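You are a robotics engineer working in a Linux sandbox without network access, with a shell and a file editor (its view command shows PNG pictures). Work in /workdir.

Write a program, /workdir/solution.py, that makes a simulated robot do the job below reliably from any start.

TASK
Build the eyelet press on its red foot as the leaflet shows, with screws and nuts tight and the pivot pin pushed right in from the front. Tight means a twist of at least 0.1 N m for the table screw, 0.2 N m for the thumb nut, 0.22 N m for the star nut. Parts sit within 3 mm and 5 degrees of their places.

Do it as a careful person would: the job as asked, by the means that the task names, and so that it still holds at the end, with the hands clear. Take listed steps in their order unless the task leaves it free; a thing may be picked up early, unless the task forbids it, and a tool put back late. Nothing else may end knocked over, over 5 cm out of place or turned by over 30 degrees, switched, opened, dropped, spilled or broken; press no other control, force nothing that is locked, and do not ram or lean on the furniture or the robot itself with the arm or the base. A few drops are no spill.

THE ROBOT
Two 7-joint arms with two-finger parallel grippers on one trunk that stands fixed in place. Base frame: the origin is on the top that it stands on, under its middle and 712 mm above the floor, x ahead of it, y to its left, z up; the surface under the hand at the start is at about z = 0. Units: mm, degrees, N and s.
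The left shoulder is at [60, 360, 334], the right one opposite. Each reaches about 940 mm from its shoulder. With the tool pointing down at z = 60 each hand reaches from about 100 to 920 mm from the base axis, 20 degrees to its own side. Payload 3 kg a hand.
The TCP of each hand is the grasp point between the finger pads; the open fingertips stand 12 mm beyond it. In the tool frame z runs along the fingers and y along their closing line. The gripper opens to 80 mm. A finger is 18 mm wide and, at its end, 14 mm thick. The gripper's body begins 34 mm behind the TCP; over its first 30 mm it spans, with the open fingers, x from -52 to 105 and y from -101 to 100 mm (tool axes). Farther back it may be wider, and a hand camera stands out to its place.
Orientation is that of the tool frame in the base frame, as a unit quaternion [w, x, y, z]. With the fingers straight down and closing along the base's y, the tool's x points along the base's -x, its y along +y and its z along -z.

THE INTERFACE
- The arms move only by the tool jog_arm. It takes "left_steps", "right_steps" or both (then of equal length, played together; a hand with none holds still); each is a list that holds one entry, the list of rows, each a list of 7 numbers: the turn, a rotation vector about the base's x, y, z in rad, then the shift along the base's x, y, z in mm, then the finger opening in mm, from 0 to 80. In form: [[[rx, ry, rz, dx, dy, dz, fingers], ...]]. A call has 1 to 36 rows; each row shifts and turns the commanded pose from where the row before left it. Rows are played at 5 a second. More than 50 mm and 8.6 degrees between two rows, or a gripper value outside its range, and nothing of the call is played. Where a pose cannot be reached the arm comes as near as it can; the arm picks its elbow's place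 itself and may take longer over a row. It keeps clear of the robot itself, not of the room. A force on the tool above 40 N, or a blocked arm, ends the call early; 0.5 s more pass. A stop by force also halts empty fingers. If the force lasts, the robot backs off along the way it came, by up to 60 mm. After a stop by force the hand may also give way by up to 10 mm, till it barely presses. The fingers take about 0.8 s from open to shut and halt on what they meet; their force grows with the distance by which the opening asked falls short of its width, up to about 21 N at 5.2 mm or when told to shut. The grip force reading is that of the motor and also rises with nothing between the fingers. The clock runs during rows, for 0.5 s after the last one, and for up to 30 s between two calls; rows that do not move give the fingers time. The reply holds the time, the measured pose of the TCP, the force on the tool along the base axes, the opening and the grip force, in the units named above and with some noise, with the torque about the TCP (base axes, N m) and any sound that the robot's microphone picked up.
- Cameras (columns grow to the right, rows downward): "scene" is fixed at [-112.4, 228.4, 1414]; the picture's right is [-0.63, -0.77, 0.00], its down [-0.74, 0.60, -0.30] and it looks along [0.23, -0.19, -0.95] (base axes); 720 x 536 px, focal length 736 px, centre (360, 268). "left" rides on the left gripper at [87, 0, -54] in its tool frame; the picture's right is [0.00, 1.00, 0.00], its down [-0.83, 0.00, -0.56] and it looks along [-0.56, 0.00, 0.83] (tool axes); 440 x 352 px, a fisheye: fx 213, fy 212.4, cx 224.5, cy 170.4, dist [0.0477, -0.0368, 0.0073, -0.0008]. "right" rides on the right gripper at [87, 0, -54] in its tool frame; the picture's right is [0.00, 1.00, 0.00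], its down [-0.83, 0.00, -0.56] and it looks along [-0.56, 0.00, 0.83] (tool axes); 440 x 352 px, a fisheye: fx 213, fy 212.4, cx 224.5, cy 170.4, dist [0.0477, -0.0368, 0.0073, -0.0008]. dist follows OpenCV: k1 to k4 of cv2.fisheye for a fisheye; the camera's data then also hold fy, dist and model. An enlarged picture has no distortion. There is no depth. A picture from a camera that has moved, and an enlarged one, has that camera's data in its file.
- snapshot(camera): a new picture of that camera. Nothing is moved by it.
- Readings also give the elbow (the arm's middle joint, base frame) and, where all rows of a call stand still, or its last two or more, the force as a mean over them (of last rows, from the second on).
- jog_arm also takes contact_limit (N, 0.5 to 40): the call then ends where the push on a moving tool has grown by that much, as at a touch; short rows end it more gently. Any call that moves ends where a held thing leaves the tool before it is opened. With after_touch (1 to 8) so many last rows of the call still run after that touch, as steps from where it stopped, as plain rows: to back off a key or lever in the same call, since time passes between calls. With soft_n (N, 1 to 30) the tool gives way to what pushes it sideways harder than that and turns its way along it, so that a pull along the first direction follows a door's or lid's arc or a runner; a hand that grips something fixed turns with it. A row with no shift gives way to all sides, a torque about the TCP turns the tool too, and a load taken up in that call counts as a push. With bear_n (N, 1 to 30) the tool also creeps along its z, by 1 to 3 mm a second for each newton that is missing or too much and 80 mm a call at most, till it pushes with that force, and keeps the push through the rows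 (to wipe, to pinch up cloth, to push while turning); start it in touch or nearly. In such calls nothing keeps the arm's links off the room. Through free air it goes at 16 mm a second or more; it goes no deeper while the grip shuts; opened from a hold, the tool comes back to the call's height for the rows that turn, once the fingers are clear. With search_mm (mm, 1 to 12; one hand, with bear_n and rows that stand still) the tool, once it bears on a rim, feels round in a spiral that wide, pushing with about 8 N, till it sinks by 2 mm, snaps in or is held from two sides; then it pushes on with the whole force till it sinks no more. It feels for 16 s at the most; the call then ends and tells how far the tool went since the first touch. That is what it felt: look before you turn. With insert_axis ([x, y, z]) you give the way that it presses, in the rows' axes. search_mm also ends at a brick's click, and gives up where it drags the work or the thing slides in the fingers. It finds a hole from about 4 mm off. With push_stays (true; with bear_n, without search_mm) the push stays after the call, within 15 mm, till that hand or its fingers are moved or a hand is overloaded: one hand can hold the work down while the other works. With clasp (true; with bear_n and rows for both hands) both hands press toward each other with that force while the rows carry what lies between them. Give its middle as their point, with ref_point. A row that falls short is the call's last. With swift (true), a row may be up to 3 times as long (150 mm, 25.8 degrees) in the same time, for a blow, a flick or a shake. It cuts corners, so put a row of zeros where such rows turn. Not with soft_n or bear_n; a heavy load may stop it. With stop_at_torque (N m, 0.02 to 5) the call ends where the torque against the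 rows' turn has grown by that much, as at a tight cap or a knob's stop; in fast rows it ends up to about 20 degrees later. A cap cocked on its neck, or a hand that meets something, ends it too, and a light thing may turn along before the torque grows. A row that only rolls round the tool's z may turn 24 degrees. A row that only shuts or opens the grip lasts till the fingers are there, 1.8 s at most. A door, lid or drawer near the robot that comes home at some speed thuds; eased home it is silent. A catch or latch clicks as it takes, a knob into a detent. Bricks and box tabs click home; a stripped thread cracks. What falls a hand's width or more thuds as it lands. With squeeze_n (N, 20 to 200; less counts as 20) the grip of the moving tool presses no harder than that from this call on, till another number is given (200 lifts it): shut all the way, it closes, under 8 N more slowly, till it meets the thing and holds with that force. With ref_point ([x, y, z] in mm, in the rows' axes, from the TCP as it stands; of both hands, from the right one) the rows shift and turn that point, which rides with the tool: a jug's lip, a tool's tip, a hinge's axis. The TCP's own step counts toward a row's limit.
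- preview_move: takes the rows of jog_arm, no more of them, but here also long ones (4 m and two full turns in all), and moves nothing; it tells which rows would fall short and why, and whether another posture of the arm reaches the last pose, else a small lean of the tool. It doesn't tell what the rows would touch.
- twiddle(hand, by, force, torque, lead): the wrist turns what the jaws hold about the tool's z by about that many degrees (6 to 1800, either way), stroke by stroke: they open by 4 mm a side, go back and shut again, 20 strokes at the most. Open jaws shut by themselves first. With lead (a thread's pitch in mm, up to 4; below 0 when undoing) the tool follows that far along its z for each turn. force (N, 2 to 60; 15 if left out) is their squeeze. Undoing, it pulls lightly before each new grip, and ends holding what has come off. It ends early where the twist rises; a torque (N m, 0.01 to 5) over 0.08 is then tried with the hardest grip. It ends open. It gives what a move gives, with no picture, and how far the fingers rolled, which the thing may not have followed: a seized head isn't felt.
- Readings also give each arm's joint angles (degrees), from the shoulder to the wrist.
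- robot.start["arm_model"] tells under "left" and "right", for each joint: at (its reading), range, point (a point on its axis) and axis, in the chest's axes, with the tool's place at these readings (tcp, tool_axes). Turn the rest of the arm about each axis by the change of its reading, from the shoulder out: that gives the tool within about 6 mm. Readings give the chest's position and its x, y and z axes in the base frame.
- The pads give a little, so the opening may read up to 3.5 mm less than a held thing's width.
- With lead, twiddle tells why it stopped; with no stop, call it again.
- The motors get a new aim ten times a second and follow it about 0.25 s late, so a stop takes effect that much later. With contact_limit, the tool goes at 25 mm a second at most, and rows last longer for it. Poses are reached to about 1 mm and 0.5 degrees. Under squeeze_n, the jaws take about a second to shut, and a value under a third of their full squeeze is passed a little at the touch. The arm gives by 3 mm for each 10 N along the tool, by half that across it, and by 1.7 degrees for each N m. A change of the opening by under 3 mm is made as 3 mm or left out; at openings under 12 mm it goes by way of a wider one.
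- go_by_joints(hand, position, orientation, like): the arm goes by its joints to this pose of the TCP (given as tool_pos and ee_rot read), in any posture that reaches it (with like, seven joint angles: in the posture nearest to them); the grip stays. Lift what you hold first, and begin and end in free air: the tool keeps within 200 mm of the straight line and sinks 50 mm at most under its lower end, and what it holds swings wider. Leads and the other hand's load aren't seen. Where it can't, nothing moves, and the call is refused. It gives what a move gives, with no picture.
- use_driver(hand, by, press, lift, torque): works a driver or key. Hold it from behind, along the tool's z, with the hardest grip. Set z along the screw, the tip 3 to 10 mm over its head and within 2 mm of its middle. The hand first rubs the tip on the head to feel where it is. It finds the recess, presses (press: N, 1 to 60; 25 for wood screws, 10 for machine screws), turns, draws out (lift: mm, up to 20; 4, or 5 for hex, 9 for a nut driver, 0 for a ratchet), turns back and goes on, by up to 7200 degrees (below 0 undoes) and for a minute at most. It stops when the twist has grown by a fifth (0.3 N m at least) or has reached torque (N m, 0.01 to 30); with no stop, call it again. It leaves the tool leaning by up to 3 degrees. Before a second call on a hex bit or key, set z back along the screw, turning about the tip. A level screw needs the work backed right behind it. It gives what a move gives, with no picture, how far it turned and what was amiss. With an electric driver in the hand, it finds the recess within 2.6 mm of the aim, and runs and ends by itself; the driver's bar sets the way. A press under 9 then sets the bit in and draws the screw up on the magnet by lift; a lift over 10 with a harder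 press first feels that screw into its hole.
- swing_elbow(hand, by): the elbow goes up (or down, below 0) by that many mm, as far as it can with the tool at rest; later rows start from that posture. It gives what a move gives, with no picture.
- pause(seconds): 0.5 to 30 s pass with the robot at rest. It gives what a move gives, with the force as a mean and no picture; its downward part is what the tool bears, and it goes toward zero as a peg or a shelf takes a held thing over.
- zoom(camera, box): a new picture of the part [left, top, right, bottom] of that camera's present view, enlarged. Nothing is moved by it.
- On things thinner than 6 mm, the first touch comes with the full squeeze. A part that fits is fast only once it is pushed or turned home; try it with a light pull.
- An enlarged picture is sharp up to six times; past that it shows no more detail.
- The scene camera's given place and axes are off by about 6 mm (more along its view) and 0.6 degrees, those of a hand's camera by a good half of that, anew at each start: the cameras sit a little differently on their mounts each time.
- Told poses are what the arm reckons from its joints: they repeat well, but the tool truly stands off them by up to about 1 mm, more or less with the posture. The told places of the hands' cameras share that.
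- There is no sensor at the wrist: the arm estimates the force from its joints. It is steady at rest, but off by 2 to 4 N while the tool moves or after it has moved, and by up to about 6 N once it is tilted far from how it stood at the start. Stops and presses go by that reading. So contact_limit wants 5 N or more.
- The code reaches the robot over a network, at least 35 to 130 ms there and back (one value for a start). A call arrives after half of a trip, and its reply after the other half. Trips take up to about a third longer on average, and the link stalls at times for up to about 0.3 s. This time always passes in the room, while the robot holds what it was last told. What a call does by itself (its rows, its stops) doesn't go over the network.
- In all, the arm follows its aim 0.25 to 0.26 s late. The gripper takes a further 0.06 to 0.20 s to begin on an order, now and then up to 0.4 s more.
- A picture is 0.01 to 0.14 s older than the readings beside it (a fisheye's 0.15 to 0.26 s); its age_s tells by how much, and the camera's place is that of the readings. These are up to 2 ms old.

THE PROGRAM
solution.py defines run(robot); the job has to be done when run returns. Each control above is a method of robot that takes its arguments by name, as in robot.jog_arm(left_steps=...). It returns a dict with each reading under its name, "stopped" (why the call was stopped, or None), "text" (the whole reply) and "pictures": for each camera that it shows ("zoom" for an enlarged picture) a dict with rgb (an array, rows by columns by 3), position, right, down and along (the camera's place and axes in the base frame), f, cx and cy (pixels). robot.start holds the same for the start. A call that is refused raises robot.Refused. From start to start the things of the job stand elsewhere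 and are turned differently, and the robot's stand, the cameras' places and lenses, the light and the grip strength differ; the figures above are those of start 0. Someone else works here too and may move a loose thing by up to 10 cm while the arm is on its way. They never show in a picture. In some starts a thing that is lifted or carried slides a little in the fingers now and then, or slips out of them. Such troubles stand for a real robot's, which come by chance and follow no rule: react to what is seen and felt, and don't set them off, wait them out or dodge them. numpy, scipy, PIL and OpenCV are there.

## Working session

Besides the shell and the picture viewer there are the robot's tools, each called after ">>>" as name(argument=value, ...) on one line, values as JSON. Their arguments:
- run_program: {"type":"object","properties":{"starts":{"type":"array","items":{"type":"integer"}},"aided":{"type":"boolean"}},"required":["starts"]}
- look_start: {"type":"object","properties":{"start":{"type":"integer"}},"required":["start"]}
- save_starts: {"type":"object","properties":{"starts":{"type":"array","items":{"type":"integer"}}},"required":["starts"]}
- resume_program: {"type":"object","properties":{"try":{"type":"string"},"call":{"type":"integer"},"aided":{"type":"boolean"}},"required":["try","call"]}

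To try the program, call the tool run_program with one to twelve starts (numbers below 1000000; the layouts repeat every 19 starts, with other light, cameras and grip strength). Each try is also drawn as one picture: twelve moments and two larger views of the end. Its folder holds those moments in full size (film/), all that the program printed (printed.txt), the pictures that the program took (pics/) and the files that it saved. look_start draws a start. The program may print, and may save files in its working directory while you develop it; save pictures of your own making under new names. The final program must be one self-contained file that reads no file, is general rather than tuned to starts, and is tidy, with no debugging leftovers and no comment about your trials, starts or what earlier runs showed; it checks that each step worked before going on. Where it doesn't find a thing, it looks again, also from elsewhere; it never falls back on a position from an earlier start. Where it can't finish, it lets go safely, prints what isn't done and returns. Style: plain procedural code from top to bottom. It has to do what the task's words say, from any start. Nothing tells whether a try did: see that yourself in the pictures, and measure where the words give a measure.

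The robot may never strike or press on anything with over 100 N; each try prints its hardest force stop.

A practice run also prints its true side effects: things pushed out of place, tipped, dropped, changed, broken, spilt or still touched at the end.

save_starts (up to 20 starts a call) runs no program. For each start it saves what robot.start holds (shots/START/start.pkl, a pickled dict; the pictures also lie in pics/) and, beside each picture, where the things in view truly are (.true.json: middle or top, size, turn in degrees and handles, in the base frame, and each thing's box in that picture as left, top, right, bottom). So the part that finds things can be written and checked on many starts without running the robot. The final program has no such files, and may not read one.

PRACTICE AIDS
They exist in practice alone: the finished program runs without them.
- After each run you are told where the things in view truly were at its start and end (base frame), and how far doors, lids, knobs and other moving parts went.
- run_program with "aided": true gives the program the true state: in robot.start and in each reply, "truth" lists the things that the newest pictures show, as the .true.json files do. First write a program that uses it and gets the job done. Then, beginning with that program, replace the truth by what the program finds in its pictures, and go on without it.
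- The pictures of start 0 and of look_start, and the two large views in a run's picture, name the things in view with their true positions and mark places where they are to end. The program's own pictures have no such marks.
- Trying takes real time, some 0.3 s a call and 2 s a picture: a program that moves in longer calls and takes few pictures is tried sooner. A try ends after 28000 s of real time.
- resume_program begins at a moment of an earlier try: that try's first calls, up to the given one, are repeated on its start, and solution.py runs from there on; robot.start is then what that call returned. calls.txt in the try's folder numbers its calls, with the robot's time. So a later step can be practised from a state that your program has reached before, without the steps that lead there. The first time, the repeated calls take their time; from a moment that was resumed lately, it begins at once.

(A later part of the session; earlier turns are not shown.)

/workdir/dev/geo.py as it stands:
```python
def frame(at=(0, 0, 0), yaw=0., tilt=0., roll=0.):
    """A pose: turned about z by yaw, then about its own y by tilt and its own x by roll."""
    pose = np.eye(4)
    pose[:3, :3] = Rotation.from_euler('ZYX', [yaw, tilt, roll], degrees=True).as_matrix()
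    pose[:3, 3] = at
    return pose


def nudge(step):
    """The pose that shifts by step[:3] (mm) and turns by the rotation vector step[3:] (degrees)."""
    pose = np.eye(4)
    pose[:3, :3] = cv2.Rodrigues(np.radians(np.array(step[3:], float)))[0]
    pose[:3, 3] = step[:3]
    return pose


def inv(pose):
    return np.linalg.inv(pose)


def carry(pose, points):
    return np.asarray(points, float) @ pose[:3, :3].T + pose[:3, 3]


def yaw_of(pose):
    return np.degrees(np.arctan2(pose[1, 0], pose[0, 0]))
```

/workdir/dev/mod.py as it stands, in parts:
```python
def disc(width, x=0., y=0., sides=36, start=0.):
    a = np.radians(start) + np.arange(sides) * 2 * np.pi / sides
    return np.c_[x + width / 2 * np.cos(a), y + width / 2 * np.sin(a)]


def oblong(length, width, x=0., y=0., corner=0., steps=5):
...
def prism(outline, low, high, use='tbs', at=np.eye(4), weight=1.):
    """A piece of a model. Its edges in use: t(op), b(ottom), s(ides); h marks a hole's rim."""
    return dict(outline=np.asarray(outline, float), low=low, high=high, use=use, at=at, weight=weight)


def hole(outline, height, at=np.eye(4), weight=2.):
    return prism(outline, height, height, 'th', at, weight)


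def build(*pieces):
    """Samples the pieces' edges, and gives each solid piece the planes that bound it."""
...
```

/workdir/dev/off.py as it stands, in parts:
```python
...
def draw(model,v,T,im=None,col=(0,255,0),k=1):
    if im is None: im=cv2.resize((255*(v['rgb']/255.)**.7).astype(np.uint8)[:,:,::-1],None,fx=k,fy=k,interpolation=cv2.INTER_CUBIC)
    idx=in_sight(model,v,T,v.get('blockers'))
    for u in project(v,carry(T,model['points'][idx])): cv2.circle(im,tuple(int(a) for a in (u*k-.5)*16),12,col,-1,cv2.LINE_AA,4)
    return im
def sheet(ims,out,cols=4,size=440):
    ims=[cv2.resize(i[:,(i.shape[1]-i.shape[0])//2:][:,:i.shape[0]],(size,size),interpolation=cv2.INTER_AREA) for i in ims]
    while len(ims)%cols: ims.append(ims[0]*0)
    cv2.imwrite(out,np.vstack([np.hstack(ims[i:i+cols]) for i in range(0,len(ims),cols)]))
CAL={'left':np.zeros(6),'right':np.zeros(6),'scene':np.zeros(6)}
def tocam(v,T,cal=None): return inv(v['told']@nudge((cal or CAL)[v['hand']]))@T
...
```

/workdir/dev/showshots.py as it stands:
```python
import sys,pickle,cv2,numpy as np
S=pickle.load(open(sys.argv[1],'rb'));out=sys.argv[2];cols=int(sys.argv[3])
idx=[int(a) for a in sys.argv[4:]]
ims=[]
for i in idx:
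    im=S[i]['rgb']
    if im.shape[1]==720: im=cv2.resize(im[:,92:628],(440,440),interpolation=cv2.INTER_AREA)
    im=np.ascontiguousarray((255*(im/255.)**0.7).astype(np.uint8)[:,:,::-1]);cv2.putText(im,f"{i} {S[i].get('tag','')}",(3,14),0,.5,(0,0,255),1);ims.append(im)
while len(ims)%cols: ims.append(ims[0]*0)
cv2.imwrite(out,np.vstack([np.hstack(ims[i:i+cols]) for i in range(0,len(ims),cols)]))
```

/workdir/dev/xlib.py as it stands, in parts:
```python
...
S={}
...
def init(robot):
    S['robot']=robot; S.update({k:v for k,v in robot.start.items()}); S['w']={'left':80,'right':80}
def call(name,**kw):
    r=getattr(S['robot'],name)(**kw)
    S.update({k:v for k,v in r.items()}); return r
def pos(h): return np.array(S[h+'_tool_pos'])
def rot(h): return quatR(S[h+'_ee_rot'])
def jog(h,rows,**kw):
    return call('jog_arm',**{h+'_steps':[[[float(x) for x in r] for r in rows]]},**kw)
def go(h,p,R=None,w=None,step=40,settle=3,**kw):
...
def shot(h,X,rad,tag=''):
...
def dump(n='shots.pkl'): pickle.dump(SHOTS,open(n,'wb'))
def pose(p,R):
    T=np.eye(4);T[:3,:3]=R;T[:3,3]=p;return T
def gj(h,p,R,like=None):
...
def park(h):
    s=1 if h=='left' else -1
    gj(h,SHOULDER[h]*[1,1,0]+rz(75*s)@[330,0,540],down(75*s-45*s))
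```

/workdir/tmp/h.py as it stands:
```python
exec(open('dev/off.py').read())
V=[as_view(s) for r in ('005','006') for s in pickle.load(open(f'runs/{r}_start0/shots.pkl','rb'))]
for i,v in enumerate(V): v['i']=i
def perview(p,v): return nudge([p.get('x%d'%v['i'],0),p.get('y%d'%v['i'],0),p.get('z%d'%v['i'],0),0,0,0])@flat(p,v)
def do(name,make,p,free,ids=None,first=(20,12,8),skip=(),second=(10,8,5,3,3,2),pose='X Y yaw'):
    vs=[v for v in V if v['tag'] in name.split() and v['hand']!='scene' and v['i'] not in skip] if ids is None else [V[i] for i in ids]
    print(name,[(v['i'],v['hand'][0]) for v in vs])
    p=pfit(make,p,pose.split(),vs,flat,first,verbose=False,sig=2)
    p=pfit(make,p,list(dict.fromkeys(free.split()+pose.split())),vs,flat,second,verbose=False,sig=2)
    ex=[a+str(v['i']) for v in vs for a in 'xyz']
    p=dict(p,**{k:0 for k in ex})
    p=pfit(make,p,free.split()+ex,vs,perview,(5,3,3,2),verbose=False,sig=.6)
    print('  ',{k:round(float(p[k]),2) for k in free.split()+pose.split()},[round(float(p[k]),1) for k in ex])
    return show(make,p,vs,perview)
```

View /workdir/tmp/a.png

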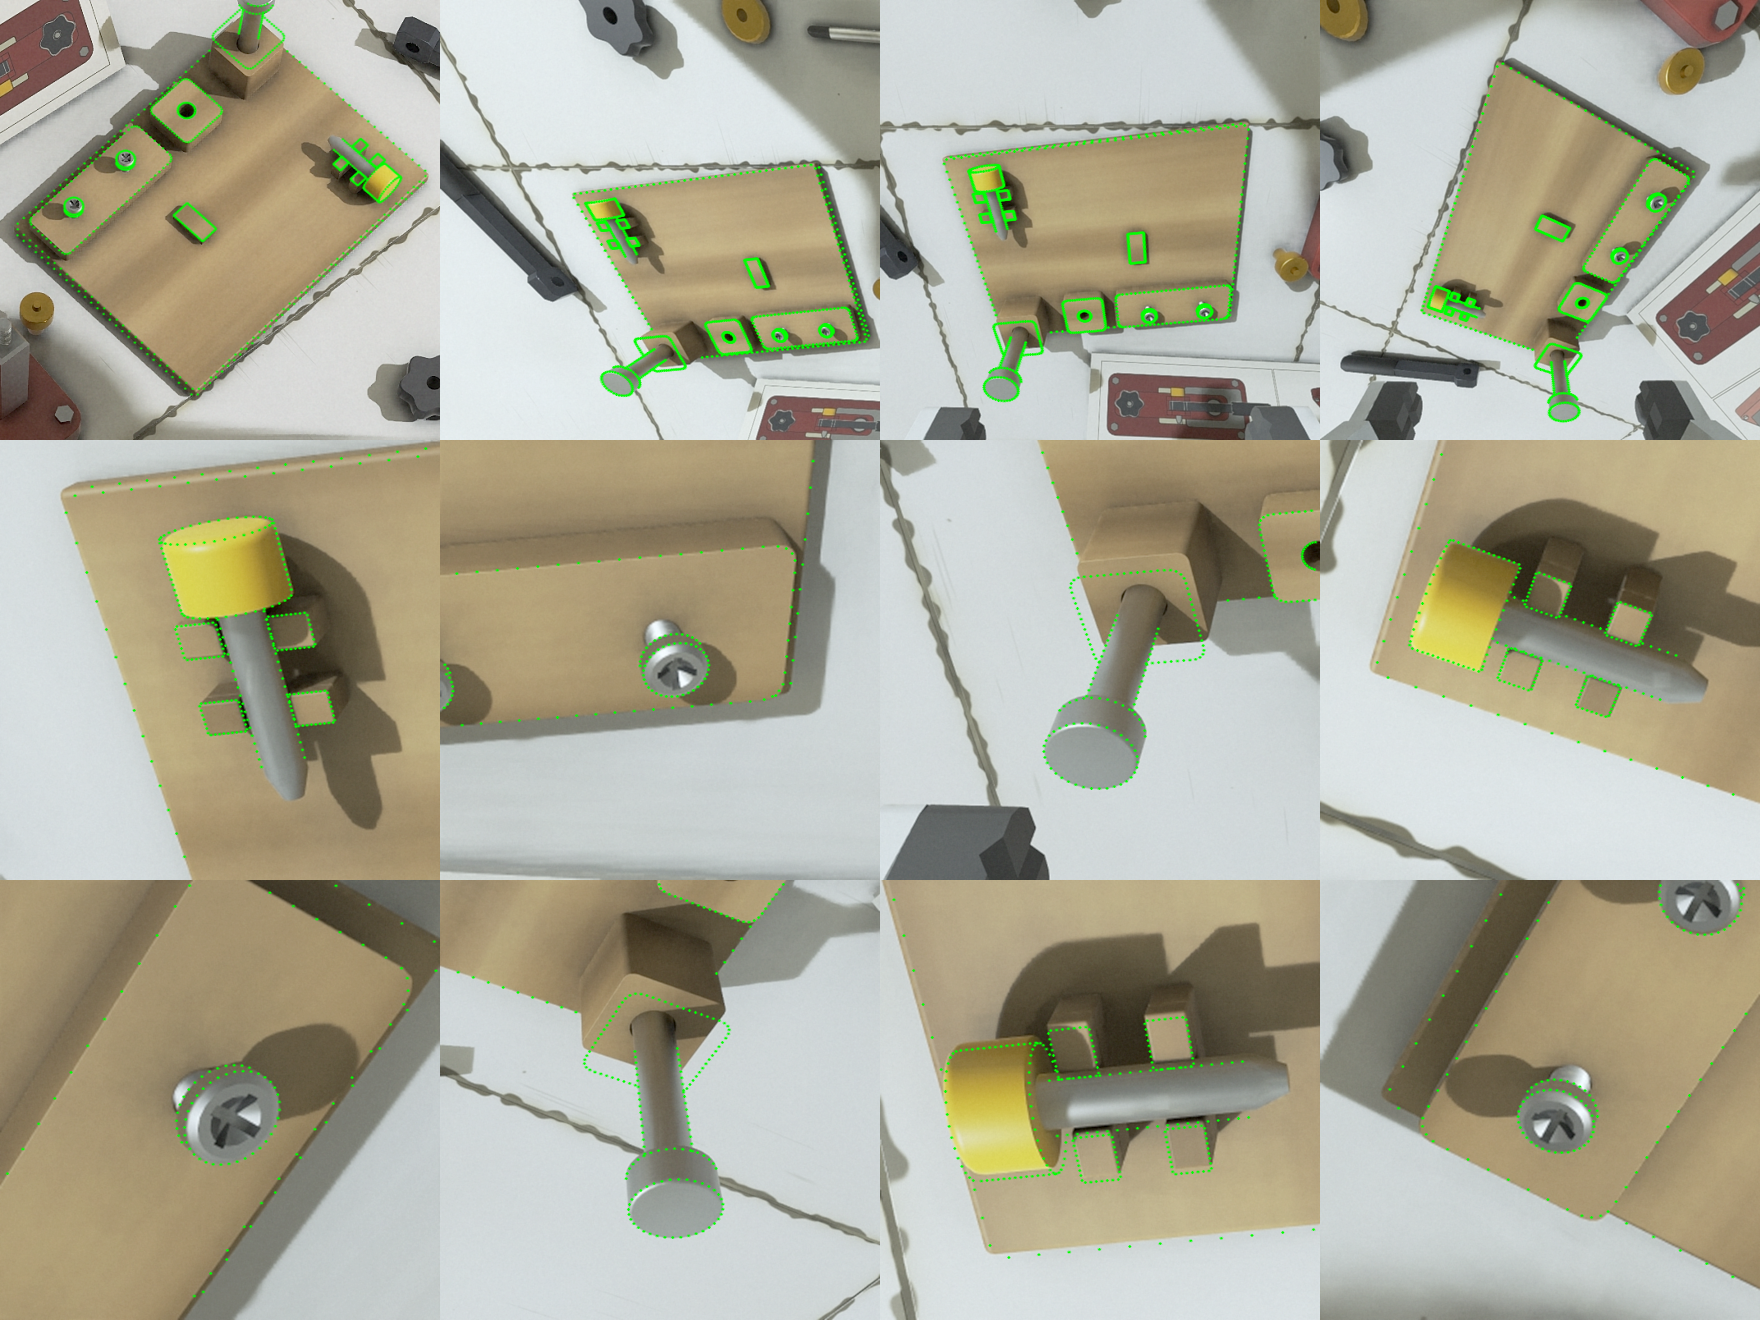

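```bash
cd /workdir
sed -i '/reach\[:16\] \*= 1/d' dev/mod.py
cat > dev/parts.py <<'E'
SIDEWAYS, OTHER_SIDE, LENGTHWAYS = frame(roll=90), frame(roll=-90), frame(tilt=90)
CHEEK = [[34.3, 22], [66.3, 22], [66.3, 71], [59.3, 78], [41.3, 78], [34.3, 71]]
STAR = disc(2, sides=48) * (17.25 + 1.93 * np.cos(np.arange(48) * np.pi / 4))[:, None]
MODELS = dict(
    foot=build(prism(oblong(194, 84, 50, 0, 12), 0, 20), hole(disc(10.3), 20),
               *[hole(disc(5.8, x), 20) for x in (-28, 28)],
               *[prism(disc(11.1, x, side * y, 6), 20, 24.3, 'ts') for x, y in ((-33, 35), (137, 31)) for side in (1, -1)],
               prism(disc(6.1, 63), 20, 40.4, 's'), prism(oblong(20, 20, 117), 20, 98.5, 'bs', weight=2),
               prism(oblong(16.5, 16.5, 117), 98.5, 101.7, 't'), prism(disc(8, 117), 101.7, 121.2, 's')),
    tray=build(prism(oblong(199, 148), 0, 8, 'tb'), prism(oblong(90.7, 32, -50, 52, 4), 8, 17.5, 't'),
               prism(oblong(32, 32, 22.2, 52, 4), 8, 19.8, 't'), hole(disc(10.4, 22.2, 52), 19.8),
               prism(oblong(32, 32, 72.1, 52, 4), 8, 37.5, 't'), prism(oblong(11.7, 23.8, -24), 8, 13, 't'),
               *[prism(oblong(7.3, 6, x, y), 8, 20.5, 't') for x in (61.5, 78) for y in (-36.5, -50.3)]),
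    table=build(prism(oblong(80, 54, corner=4.2), 0, 8), hole(disc(10.9), 8), *[hole(disc(6.65, x), 8) for x in (-28, 28)]),
    screw=build(prism(disc(5.9), 0, 17.7, 's'), prism(disc(11), 17.7, 20.5, 'tbs'), prism(disc(9), 20.5, 22, 't')),
    anvil=build(prism(disc(9.8), 2, 20.5, 's'), prism(disc(20), 20.5, 30), prism(disc(5), 30, 34, 't', weight=.3)),
    guide=build(prism(oblong(36, 48, corner=2), 0, 10), prism(oblong(5, 48, -15.5), 10, 18, 'ts'), hole(disc(6.6, 4), 10)),
    thumb=build(prism(disc(15), 0, 6.8, 'bs'), prism(disc(25.8), 6.8, 16), hole(disc(6.3), 16)),
    tube=build(prism(oblong(32, 32, corner=3.4), 0, 60), hole(oblong(20.9, 20.9), 60)),
    arm=build(prism(oblong(156, 34, 59, 0, 7.8), 0, 21.6), hole(oblong(20.6, 20.6, 117), 21.6), hole(disc(13), 22),
              prism(disc(30.9, sides=12), 21.6, 24.6, 't'), prism(CHEEK, 6.7, 12.7, at=SIDEWAYS),
              prism(CHEEK, -12.7, -6.7, at=SIDEWAYS), prism(oblong(3, 13.4, 35.8), 22, 56.9, 't'),
              hole(disc(8.8, 50.3, 65), 12.7, SIDEWAYS), hole(disc(8.8, 50.3, -65), 12.7, OTHER_SIDE)),
    spring=build(prism(disc(22.6), 0, 26)),
    collar=build(prism(disc(32), 0, 8), hole(disc(9), 8)),
    ram=build(prism(disc(11.8), 2, 79.5, 's'), prism(disc(22), 79.5, 88)),
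    star=build(prism(disc(18), 0, 5, 'bs'), prism(STAR, 5, 16), hole(disc(8.5), 16)),
    lever=build(prism([[-8, -12], [8, -12], [12, -8], [12, 8], [8, 12], [-8, 12], [-12, 8], [-12, -8]], -5.9, 5.9, at=SIDEWAYS),
                hole(disc(9), 5.9, SIDEWAYS), hole(disc(9), 5.9, OTHER_SIDE), prism(oblong(64, 11.8, -44), -7, 7, 'tb'),
                prism(disc(17.6), -130, -76, 'bs', at=LENGTHWAYS)),
    pin=build(prism(disc(8), -30, 0, 's', at=SIDEWAYS), prism(disc(19), 0, 12, at=SIDEWAYS)),
)
E
cat > tmp/t.py <<'E'
exec(open('tmp/h.py').read());exec(open('dev/parts.py').read())
CAL.update(pickle.load(open('tmp/cal2.pkl','rb')))
G=dict(table=frame([210,265,0],10),anvil=frame([362,-200,0]),guide=frame([218,109,0],87),tube=frame([340,147,0],178),collar=frame([397,121,0]),spring=frame([450,143,0]),
 thumb=frame([187,-267,0]),star=frame([186,-352,0],-65),lever=frame([306,-518,12],23,-1.3)@frame([59,0,0]),arm=frame([124.2,129.1,0],125.8),ram=frame([413,-403,8]),screw=frame([399,-258,8]),
 pin=frame([353.84,-336.4,0],-84.33)@frame([69.75,-56,20]),foot=frame([333.45,-35.26,0],-89.9))
ims=[]
for k,T in G.items():
    vs=[v for v in V if v['tag']==k and v['hand']!='scene']
    place=lambda x:T@nudge([x[0],x[1],0,0,0,x[2]])
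    t=time.time();x=fit(MODELS[k],vs,lambda x:[tocam(v,place(x)) for v in vs],[2,2,2],(10,6,4,3,2))
    P=place(x);print(k,P[:3,3],round(yaw_of(P),2),len(vs),'%.2f s'%(time.time()-t))
    ims.append(draw(MODELS[k],vs[-1],tocam(vs[-1],P)))
sheet(ims,'tmp/a.png',5,350)
E
python tmp/t.py
```

```text
table [209.76 265.81   0.  ] 10.12 5 0.02 s
anvil [ 361.7  -200.66    0.  ] 0.1 8 0.03 s
guide [218.09 109.89   0.  ] 87.06 5 0.02 s
tube [339.64 146.77   0.  ] 178.19 3 0.01 s
collar [396.72 120.32   0.  ] 0.01 3 0.01 s
spring [450.18 142.44   0.  ] 0.01 3 0.01 s
thumb [ 186.55 -267.58    0.  ] -0.05 5 0.02 s
star [ 185.55 -352.28    0.  ] -64.91 4 0.01 s
lever [ 359.7  -494.38   13.33] 23.26 6 0.03 s
arm [124.05 129.21   0.  ] 125.66 6 0.04 s
ram [ 412.76 -403.12    8.  ] -0.01 4 0.01 s
screw [ 398.43 -258.35    8.  ] 0.02 9 0.03 s
pin [ 305.52 -411.69   20.  ] -83.06 11 0.04 s
foot [333.47 -35.28   0.  ] -89.89 7 0.08 s
```

View /workdir/tmp/a.png

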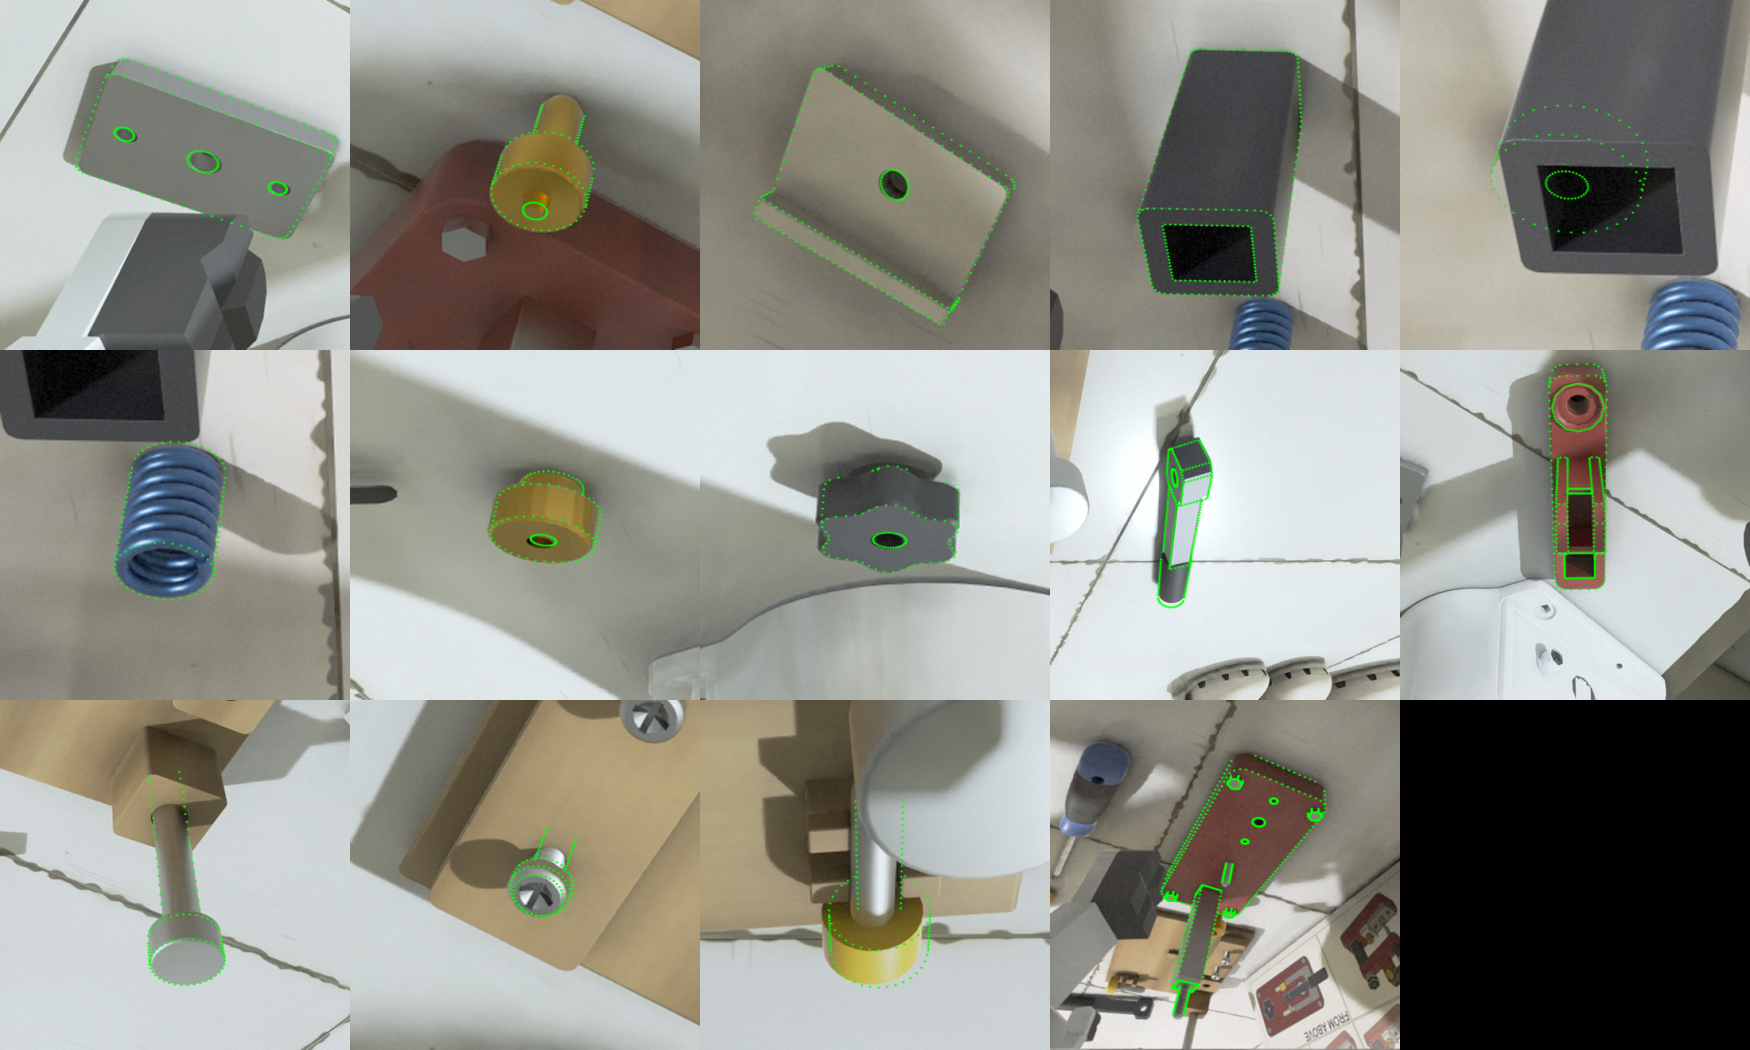

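```bash
cd /workdir && cat > dev/y.py <<'E'
Rotation=Rot
FLIP=np.diag([-1.,1,-1,1])
def tool(at,yaw=0,tilt=0,roll=0): return frame(at,yaw,tilt,roll)@FLIP
def now(h): return pose(pos(h),rot(h))
def brief(r,h):
    t=r['text']
    keep=[l for l in t.split('\n') if not l.startswith(('left_','right_','chest','clock'))]
    print('   clock',r['clock'],'pos',pos(h),'F',S[h+'_ft_force'],'Tq',S[h+'_ft_torque'],'w',S[h+'_width'],S[h+'_grip_force'],'|',' / '.join(keep))
def line(h,T,step=30,fix=2,**kw):
    r=go(h,T[:3,3],T[:3,:3],step=step,**kw)
    for i in range(fix):
        if r['stopped'] or np.linalg.norm(pos(h)-T[:3,3])<.2: break
        r=go(h,T[:3,3],T[:3,:3],step=step,settle=2)
    if fix: print('   line err',pos(h)-T[:3,3],np.degrees(Rot.from_matrix(rot(h)@T[:3,:3].T).as_rotvec()))
    return r
def up(T,z): return frame([0,0,z])@T
def travel(h,T,high=230,w=None):
    if w is not None: S['w'][h]=w
    if pos(h)[2]<high-2: line(h,up(now(h),high-pos(h)[2]),fix=0,settle=0)
    A=up(T,high-T[2,3]); gj(h,A[:3,3],A[:3,:3])
    line(h,A,fix=0,settle=0)
def grip(h,w,**kw):
    S['w'][h]=w; r=jog(h,[[0]*6+[w]]*3,**kw); brief(r,h); return r
def pick(h,T,w,**kw):
    travel(h,T,w=w); line(h,up(T,15),fix=0); line(h,T,step=8); grip(h,0,**kw); line(h,up(now(h),40),step=10,fix=0); shot(h,pos(h)-[0,0,15],45,'held')
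def lower(h,dz,limit=6,step=2,**kw):
    n=int(np.ceil(abs(dz)/step)); r=jog(h,[[0,0,0,0,0,-dz/n,S['w'][h]]]*n,contact_limit=limit,**kw); brief(r,h); return r
def bear(h,n,rows=8,**kw):
    r=jog(h,[[0]*6+[S['w'][h]]]*rows,bear_n=n,**kw); brief(r,h); return r
def peek(h,X,rad,tag,lift=45):
    line(h,up(now(h),lift),fix=0,w=70,settle=5); shot(h,X,rad,tag)
FOOT=frame([333.46,-35.27,0],-89.9); TRAY=frame([353.84,-336.4,0],-84.33)
def F(x,y,z): return carry(FOOT,[x,y,z])
E
cat > dev/e4.py <<'E'
def run(robot):
    init(robot); h='right'
    for a in ('left','right'): line(a,up(now(a),500-pos(a)[2]),fix=0,settle=0)
    park('left')
    print('TABLE')
    pick(h,tool([209.76,265.81,14],190.12),76)
    T=tool(F(0,0,34),90.1)
    travel(h,T); line(h,up(T,25),fix=0,settle=5); shot(h,F(0,0,30),60,'above'); line(h,up(T,3)); lower(h,6,step=1); grip(h,70); peek(h,F(0,0,28),55,'table')
    for sx,fx in ((-73.2,-28),(-30,28)):
        print('SCREW')
        pick(h,tool(carry(TRAY,[sx,52,8+18.3+12]),95.67),26)
        T=tool(F(fx,0,28+18.3+12),90.1)
        travel(h,T); line(h,up(T,15),fix=0,settle=5); shot(h,F(fx,0,35),30,'above');line(h,up(T,3)); lower(h,20,step=1); shot(h,F(fx,0,35),30,'in')
        for k in range(3):
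            r=call('twiddle',hand=h,by=1800,torque=.14,lead=1.0); brief(r,h); shot(h,F(fx,0,35),30,'tw')
            if 'twist' in r['text'] or r['stopped']: break
        peek(h,F(fx,0,28),30,'screw')
    dump()
E
cat dev/xlib.py dev/kin.py dev/geo.py dev/y.py dev/e4.py > solution.py
```

```text
(no output)
```

>>> run_program(starts=[0])

```text
start 0: the program ran to its end; ended at 239 s after 76 calls; force stops 2, the hardest at 57 N; side effects: none; picture: runs/007_start0/film.png
truly, at the start (base frame, mm): press table middle [210.0, 265.0, 4.0], turned 10.0 degrees; eyelet anvil middle [362.0, -200.0, 17.0], turned 131.0 degrees; edge guide middle [218.0, 109.0, 9.0], turned 87.0 degrees; spacer tube middle [340.0, 147.0, 30.0], turned 178.0 degrees; press arm middle [91.0, 177.0, 39.0], turned 126.0 degrees; clamp collar middle [397.0, 121.0, 4.0], turned -113.0 degrees; return spring middle [450.0, 143.0, 13.0], turned 111.0 degrees; press ram middle [413.0, -403.0, 52.0], turned -84.0 degrees; press lever middle [306.0, -518.0, 11.0], turned 23.0 degrees; pivot pin middle [317.0, -410.0, 20.0], turned -84.0 degrees; table screw middle [399.0, -258.0, 19.0], turned -84.0 degrees; table screw middle [403.0, -301.0, 19.0], turned -84.0 degrees; thumb nut middle [187.0, -267.0, 8.0], turned -87.0 degrees; star nut middle [186.0, -352.0, 8.0], turned -65.0 degrees; desk fan plug middle [685.0, 130.0, 160.0], turned -90.0 degrees; desk fan vanes middle [414.0, 344.0, 265.0], turned to 0.0 degrees (shut 0.0, open 180.0)
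truly, at the end (base frame, mm): press table middle [210.0, 265.0, 4.0], turned 10.0 degrees; eyelet anvil middle [362.0, -200.0, 17.0], turned 131.0 degrees; edge guide middle [218.0, 109.0, 9.0], turned 87.0 degrees; spacer tube middle [340.0, 147.0, 30.0], turned 178.0 degrees; press arm middle [91.0, 177.0, 39.0], turned 126.0 degrees; clamp collar middle [397.0, 121.0, 4.0], turned -113.0 degrees; return spring middle [450.0, 143.0, 13.0], turned 111.0 degrees; press lever middle [306.0, -518.0, 11.0], turned 23.0 degrees; pivot pin middle [317.0, -410.0, 20.0], turned -84.0 degrees; table screw middle [334.0, -7.0, 21.0], turned -66.0 degrees; thumb nut middle [187.0, -267.0, 8.0], turned -87.0 degrees; star nut middle [186.0, -352.0, 8.0], turned -65.0 degrees; cross screwdriver middle [202.0, -129.0, 15.0], turned -94.0 degrees; leaflet middle [571.0, -147.0, 133.0], turned -94.0 degrees; parts holder middle [354.0, -336.0, 18.0], turned -84.0 degrees; desk fan plug middle [685.0, 130.0, 160.0], turned -90.0 degrees
truly, parts that move: desk fan vanes turns from 0 (shut) to 180 (open) degrees: 0 at the start, 0 to 0 on the way, 0 at the end
] / stopped in row 16 (right hand): the force on the tool changed by as much as was asked; the commanded pose now lies on the row's line, as far along as the tool got
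   clock 127.3 pos [333.5  -6.6  44. ] F [-0.5, 0.7, -0.7] Tq [-0.2, -0.22, 0.26] w 17.5 0.0 | fingers rolled: 1080.0 / strokes: 7
   clock 202.6 pos [333.8  -6.8  41.3] F [0.2, -0.1, 0.5] Tq [-0.1, -0.03, 0.27] w 16.8 0.0 | fingers rolled: 1040.0 / strokes: 8 / stopped: it turns too hard, or the strokes slip, at about 0.11 N m
SCREW
gj right [ 402.62 -301.41  230.  ] [ 402.3 -301.2  230.1] like [  7.72 -26.7    2.18 162.24   1.4   44.45 -87.  ] got [9.1, -26.8, 0.7, 162.3, 0.5, 44.4, -86.4] sim 5.6 real 2.5 None []
go right [ 402.62 -301.41   38.3 ] -> [ 404.1 -302.1   44.1] None []
go right [ 402.62 -301.41   38.3 ] -> [ 405.8 -302.2   45.9] None []
go right [ 402.62 -301.41   38.3 ] -> [ 406.5 -305.1   46.4] stopped in row 3 (right hand): the force on the tool passed its limit at 44 N (the readings are from after the stop); the commanded pose is now the measured one []
   line err [ 3.88 -3.69  8.1 ] [-1.09 -1.03 -1.86]
   clock 220.7 pos [ 406.5 -304.3   47.2] F [-0.1, 1.7, 2.6] Tq [-0.49, -0.12, 0.21] w 0.0 16.3 | right joints allow a turn about the tool's z of: [250.0, -170.0] / stops so far: 1, the hardest at 44 N
gj right [333.51 -63.27 230.  ] [333.4 -63.3 230.4] like [ 46.58 -15.93   0.78 152.74   0.31  43.19 -43.  ] got [45.9, -16.1, 1.5, 152.9, 0.6, 43.0, -43.1] sim 1.9 real 0.8 None [('stops so far', '1, the hardest at 44 N')]
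go right [333.51 -63.27  61.3 ] -> [334.4 -65.4  66.9] None []
go right [333.51 -63.27  61.3 ] -> [334.8 -64.9  67.7] None []
go right [333.51 -63.27  61.3 ] -> [334.7 -65.3  66.7] stopped in row 2 (right hand): the force on the tool passed its limit at 57 N (the readings are from after the stop); the commanded pose is now the measured one []
   line err [ 1.19 -2.03  5.4 ] [-2.51 -0.57 -0.91]
   clock 234.6 pos [334.6 -66.   67. ] F [-1.4, 0.6, 2.0] Tq [-0.25, -0.16, 0.2] w 0.0 0.1 | right joints allow a turn about the tool's z of: [210.0, -210.0] / stops so far: 2, the hardest at 57 N / stopped in row 3 (right hand): the force on the tool changed by as much as was asked; the commanded pose now lies on the row's line, as far along as the tool got
   clock 236.8 pos [334.4 -65.1  67.6] F [-1.2, 0.1, 0.6] Tq [-0.16, -0.19, 0.23] w 0.0 0.1 | stops so far: 2, the hardest at 57 N / fingers rolled: 0.0 / strokes: 0 / stopped: the jaws are shut, and hold nothing
```

```bash
cd /workdir && cat runs/007_start0/printed.txt | cut -c1-420 | head -40; python dev/showshots.py runs/007_start0/shots.pkl tmp/a.png 4 0 1 2 3 4 5 6 7 8 9 10 11
```

```text
gj left [145.41 678.76 540.  ] [144.9 678.4 539.7] like [-70.76 -38.83  -2.68 123.87  -1.69  94.93 -43.  ] got [-67.9, -39.1, -4.6, 124.1, -2.7, 94.8, -41.9] sim 3.0 real 1.3 None []
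TABLE
gj refused right [209.76 265.81 230.  ] it found no way there; nothing moved
go right [209.76 265.81 230.  ] -> [344.4  26.6 330.4] None []
go right [209.76 265.81  29.  ] -> [344.4  26.5 330.9] None []
go right [209.76 265.81  14.  ] -> [344.2  26.5 331. ] None []
go right [209.76 265.81  14.  ] -> [344.2  26.5 331. ] None []
go right [209.76 265.81  14.  ] -> [344.2  26.5 331. ] None []
   line err [ 134.44 -239.31  317.  ] [ 0.25 -0.1  63.37]
   clock 18.6 pos [344.2  26.4 330.9] F [-0.8, 0.2, -0.6] Tq [-0.03, -0.28, 0.15] w 0.0 16.7 | right joints allow a turn about the tool's z of: [0.0, -360.0]
gj right [333.46 -35.27 230.  ] [333.2 -35.2 229.8] like [ 54.99 -12.32  -5.19 149.05  -1.62  43.24 -39.  ] got [53.0, -12.4, -3.1, 149.2, -1.2, 43.0, -39.4] sim 4.6 real 2.0 None []
   line err [ 0.74  0.47 -0.8 ] [-0.16 -0.   -0.02]
   clock 34.5 pos [334.4 -34.5  32.2] F [-1.3, 1.2, 1.7] Tq [-0.17, -0.39, 0.13] w 0.0 16.6 | right joints allow a turn about the tool's z of: [210.0, -220.0] / stopped in row 6 (right hand): the force on the tool changed by as much as was asked; the commanded pose now lies on the row's line, as far along as the tool got
   clock 36.4 pos [334.4 -34.5  32.2] F [-1.2, 1.7, 1.4] Tq [-0.21, -0.37, 0.12] w 69.8 0.1 | right joints allow a turn about the tool's z of: [210.0, -220.0]
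SCREW
gj right [ 398.35 -258.42  230.  ] [ 398.1 -259.   229.6] like [ 16.63 -25.51   0.09 161.3    0.05  44.21 -79.  ] got [17.2, -25.5, -0.7, 161.4, -0.3, 44.1, -78.5] sim 1.8 real 0.8 None []
   line err [0.65 0.12 0.4 ] [-0.32 -0.02 -0.4 ]
   clock 50.7 pos [ 399.  -258.3   38.7] F [0.3, 2.2, -0.5] Tq [-0.3, -0.07, 0.21] w 9.8 20.8 | right joints allow a turn about the tool's z of: [250.0, -180.0]
gj right [333.41  -7.27 230.  ] [333.2  -7.2 230.4] like [ 45.38  -8.69   6.9  145.13   1.51  43.5  -39.  ] got [43.8, -8.7, 8.5, 145.0, 2.0, 43.7, -39.3] sim 1.8 real 1.5 None []
   line err [-1.01  0.07  0.  ] [-0.16  0.16 -0.02]
   clock 67.5 pos [333.2  -7.2  47.1] F [0.6, 0.8, 3.0] Tq [-0.14, -0.12, 0.38] w 9.6 21.2 | right joints allow a turn about the tool's z of: [200.0, -220.0] / stopped in row 16 (right hand): the force on the tool changed by as much as was asked; the commanded pose now lies on the row's line, as far along as the tool got
   clock 127.3 pos [333.5  -6.6  44. ] F [-0.5, 0.7, -0.7] Tq [-0.2, -0.22, 0.26] w 17.5 0.0 | fingers rolled: 1080.0 / strokes: 7
   clock 202.6 pos [333.8  -6.8  41.3] F [0.2, -0.1, 0.5] Tq [-0.1, -0.03, 0.27] w 16.8 0.0 | fingers rolled: 1040.0 / strokes: 8 / stopped: it turns too hard, or the strokes slip, at about 0.11 N m
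SCREW
gj right [ 402.62 -301.41  230.  ] [ 402.3 -301.2  230.1] like [  7.72 -26.7    2.18 162.24   1.4   44.45 -87.  ] got [9.1, -26.8, 0.7, 162.3, 0.5, 44.4, -86.4] sim 5.6 real 2.5 None []
go right [ 402.62 -301.41   38.3 ] -> [ 404.1 -302.1   44.1] None []
go right [ 402.62 -301.41   38.3 ] -> [ 405.8 -302.2   45.9] None []
go right [ 402.62 -301.41   38.3 ] -> [ 406.5 -305.1   46.4] stopped in row 3 (right hand): the force on the tool passed its limit at 44 N (the readings are from after the stop); the commanded pose is now the measured one []
   line err [ 3.88 -3.69  8.1 ] [-1.09 -1.03 -1.86]
   clock 220.7 pos [ 406.5 -304.3   47.2] F [-0.1, 1.7, 2.6] Tq [-0.49, -0.12, 0.21] w 0.0 16.3 | right joints allow a turn about the tool's z of: [250.0, -170.0] / stops so far: 1, the hardest at 44 N
gj right [333.51 -63.27 230.  ] [333.4 -63.3 230.4] like [ 46.58 -15.93   0.78 152.74   0.31  43.19 -43.  ] got [45.9, -16.1, 1.5, 152.9, 0.6, 43.0, -43.1] sim 1.9 real 0.8 None [('stops so far', '1, the hardest at 44 N')]
go right [333.51 -63.27  61.3 ] -> [334.4 -65.4  66.9] None []
go right [333.51 -63.27  61.3 ] -> [334.8 -64.9  67.7] None []
go right [333.51 -63.27  61.3 ] -> [334.7 -65.3  66.7] stopped in row 2 (right hand): the force on the tool passed its limit at 57 N (the readings are from after the stop); the commanded pose is now the measured one []
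   line err [ 1.19 -2.03  5.4 ] [-2.51 -0.57 -0.91]
   clock 234.6 pos [334.6 -66.   67. ] F [-1.4, 0.6, 2.0] Tq [-0.25, -0.16, 0.2] w 0.0 0.1 | right joints allow a turn about the tool's z of: [210.0, -210.0] / stops so far: 2, the hardest at 57 N / stopped in row 3 (right hand): the force on the tool changed by as much as was asked; the commanded pose now lies on the row's line, as far along as the tool got
   clock 236.8 pos [334.4 -65.1  67.6] F [-1.2, 0.1, 0.6] Tq [-0.16, -0.19, 0.23] w 0.0 0.1 | stops so far: 2, the hardest at 57 N / fingers rolled: 0.0 / strokes: 0 / stopped: the jaws are shut, and hold nothing
```

View /workdir/tmp/a.png

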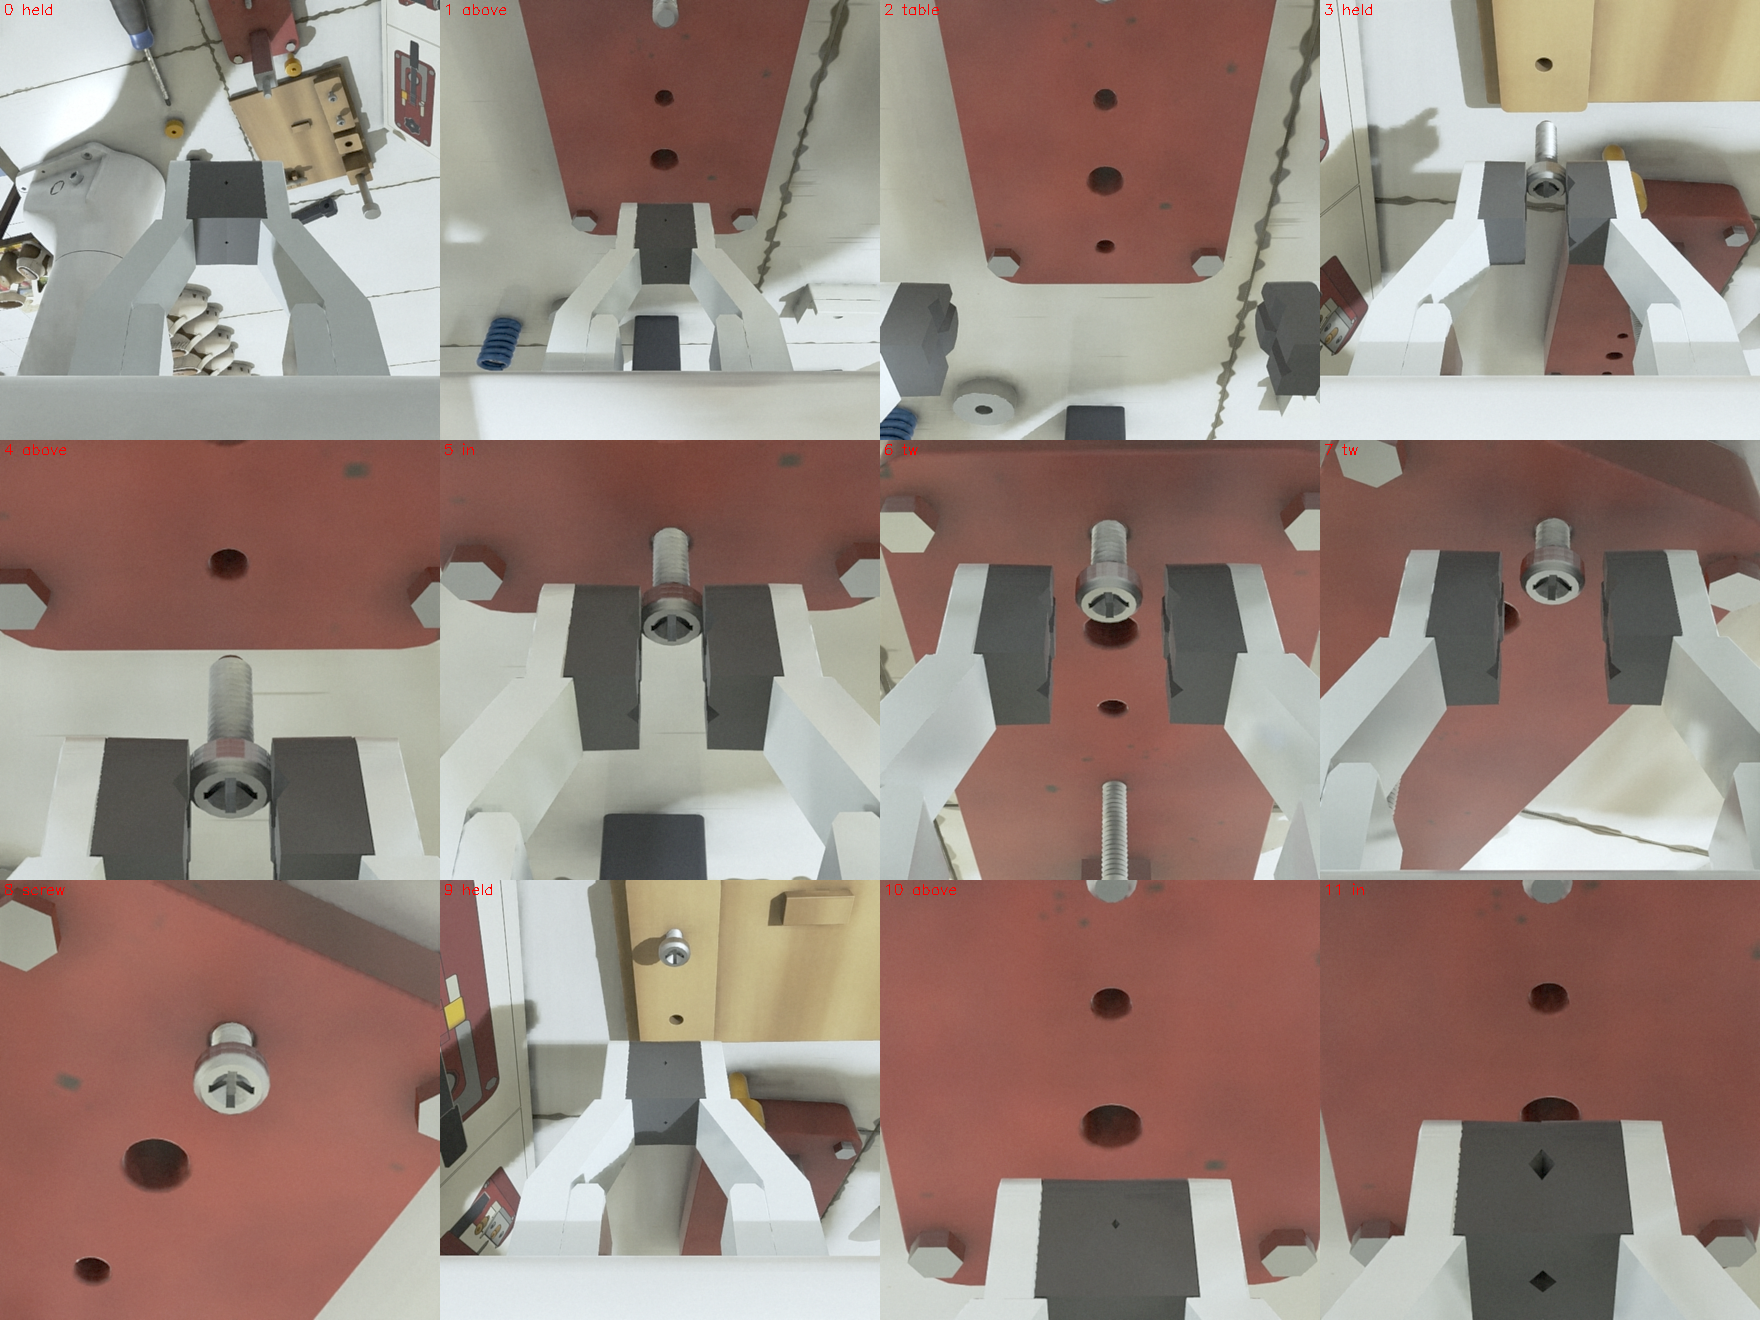

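```bash
cd /workdir && cut -c1-170 runs/007_start0/calls.txt | sed -n 30,60p
```

```text
30 46.8 s jog_arm
31 48.0 s jog_arm
32 49.1 s jog_arm
33 50.7 s jog_arm
34 52.7 s jog_arm
35 52.8 s zoom
36 54.6 s jog_arm
37 56.4 s go_by_joints
38 57.2 s jog_arm
39 60.0 s jog_arm
40 60.1 s zoom
41 61.5 s jog_arm
42 62.6 s jog_arm
43 63.8 s jog_arm
44 67.5 s jog_arm
45 67.6 s zoom
46 127.3 s twiddle
47 127.4 s zoom
48 202.6 s twiddle
49 202.7 s zoom
50 204.7 s jog_arm
51 204.9 s zoom
52 206.6 s jog_arm
53 212.2 s go_by_joints
54 213.0 s jog_arm
55 215.4 s jog_arm
56 216.9 s jog_arm
57 218.1 s jog_arm
58 219.3 s jog_arm
59 220.7 s jog_arm
60 222.7 s jog_arm
```

```bash
cd /workdir && cat > dev/e5.py <<'E'
def roll(h,deg,n,**kw):
    z=rot(h)[:,2]; return jog(h,[[*(z*np.radians(deg/n)),0,0,0,S['w'][h]]]*n,**kw)
def run(robot):
    init(robot); h='right'
    print(robot.start['text'])
    r=call('pause',seconds=1); print(r['text'])
    S['w'][h]=18; r=roll(h,-90,6); brief(r,h)
    r=call('pause',seconds=1); brief(r,h)
    grip(h,0); shot(h,F(-28,0,30),22,'a')
    for k in range(10):
        r=roll(h,3,1); brief(r,h); print(yaw_of(now(h)))
    shot(h,F(-28,0,30),22,'b')
    grip(h,18); r=roll(h,-30,3); grip(h,0); shot(h,F(-28,0,30),22,'c')
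    r=roll(h,60,20,stop_at_torque=.12); brief(r,h); print(yaw_of(now(h))); shot(h,F(-28,0,30),22,'d')
    grip(h,18); r=roll(h,-60,3)
    r=call('twiddle',hand=h,by=200,torque=.2,lead=1.0,force=60); brief(r,h); shot(h,F(-28,0,30),22,'e')
    r=call('twiddle',hand=h,by=200,torque=.1,lead=1.0,force=60); brief(r,h); shot(h,F(-28,0,30),22,'f')
    dump()
E
cat dev/xlib.py dev/kin.py dev/geo.py dev/y.py dev/e5.py > solution.py
```

```text
(no output)
```

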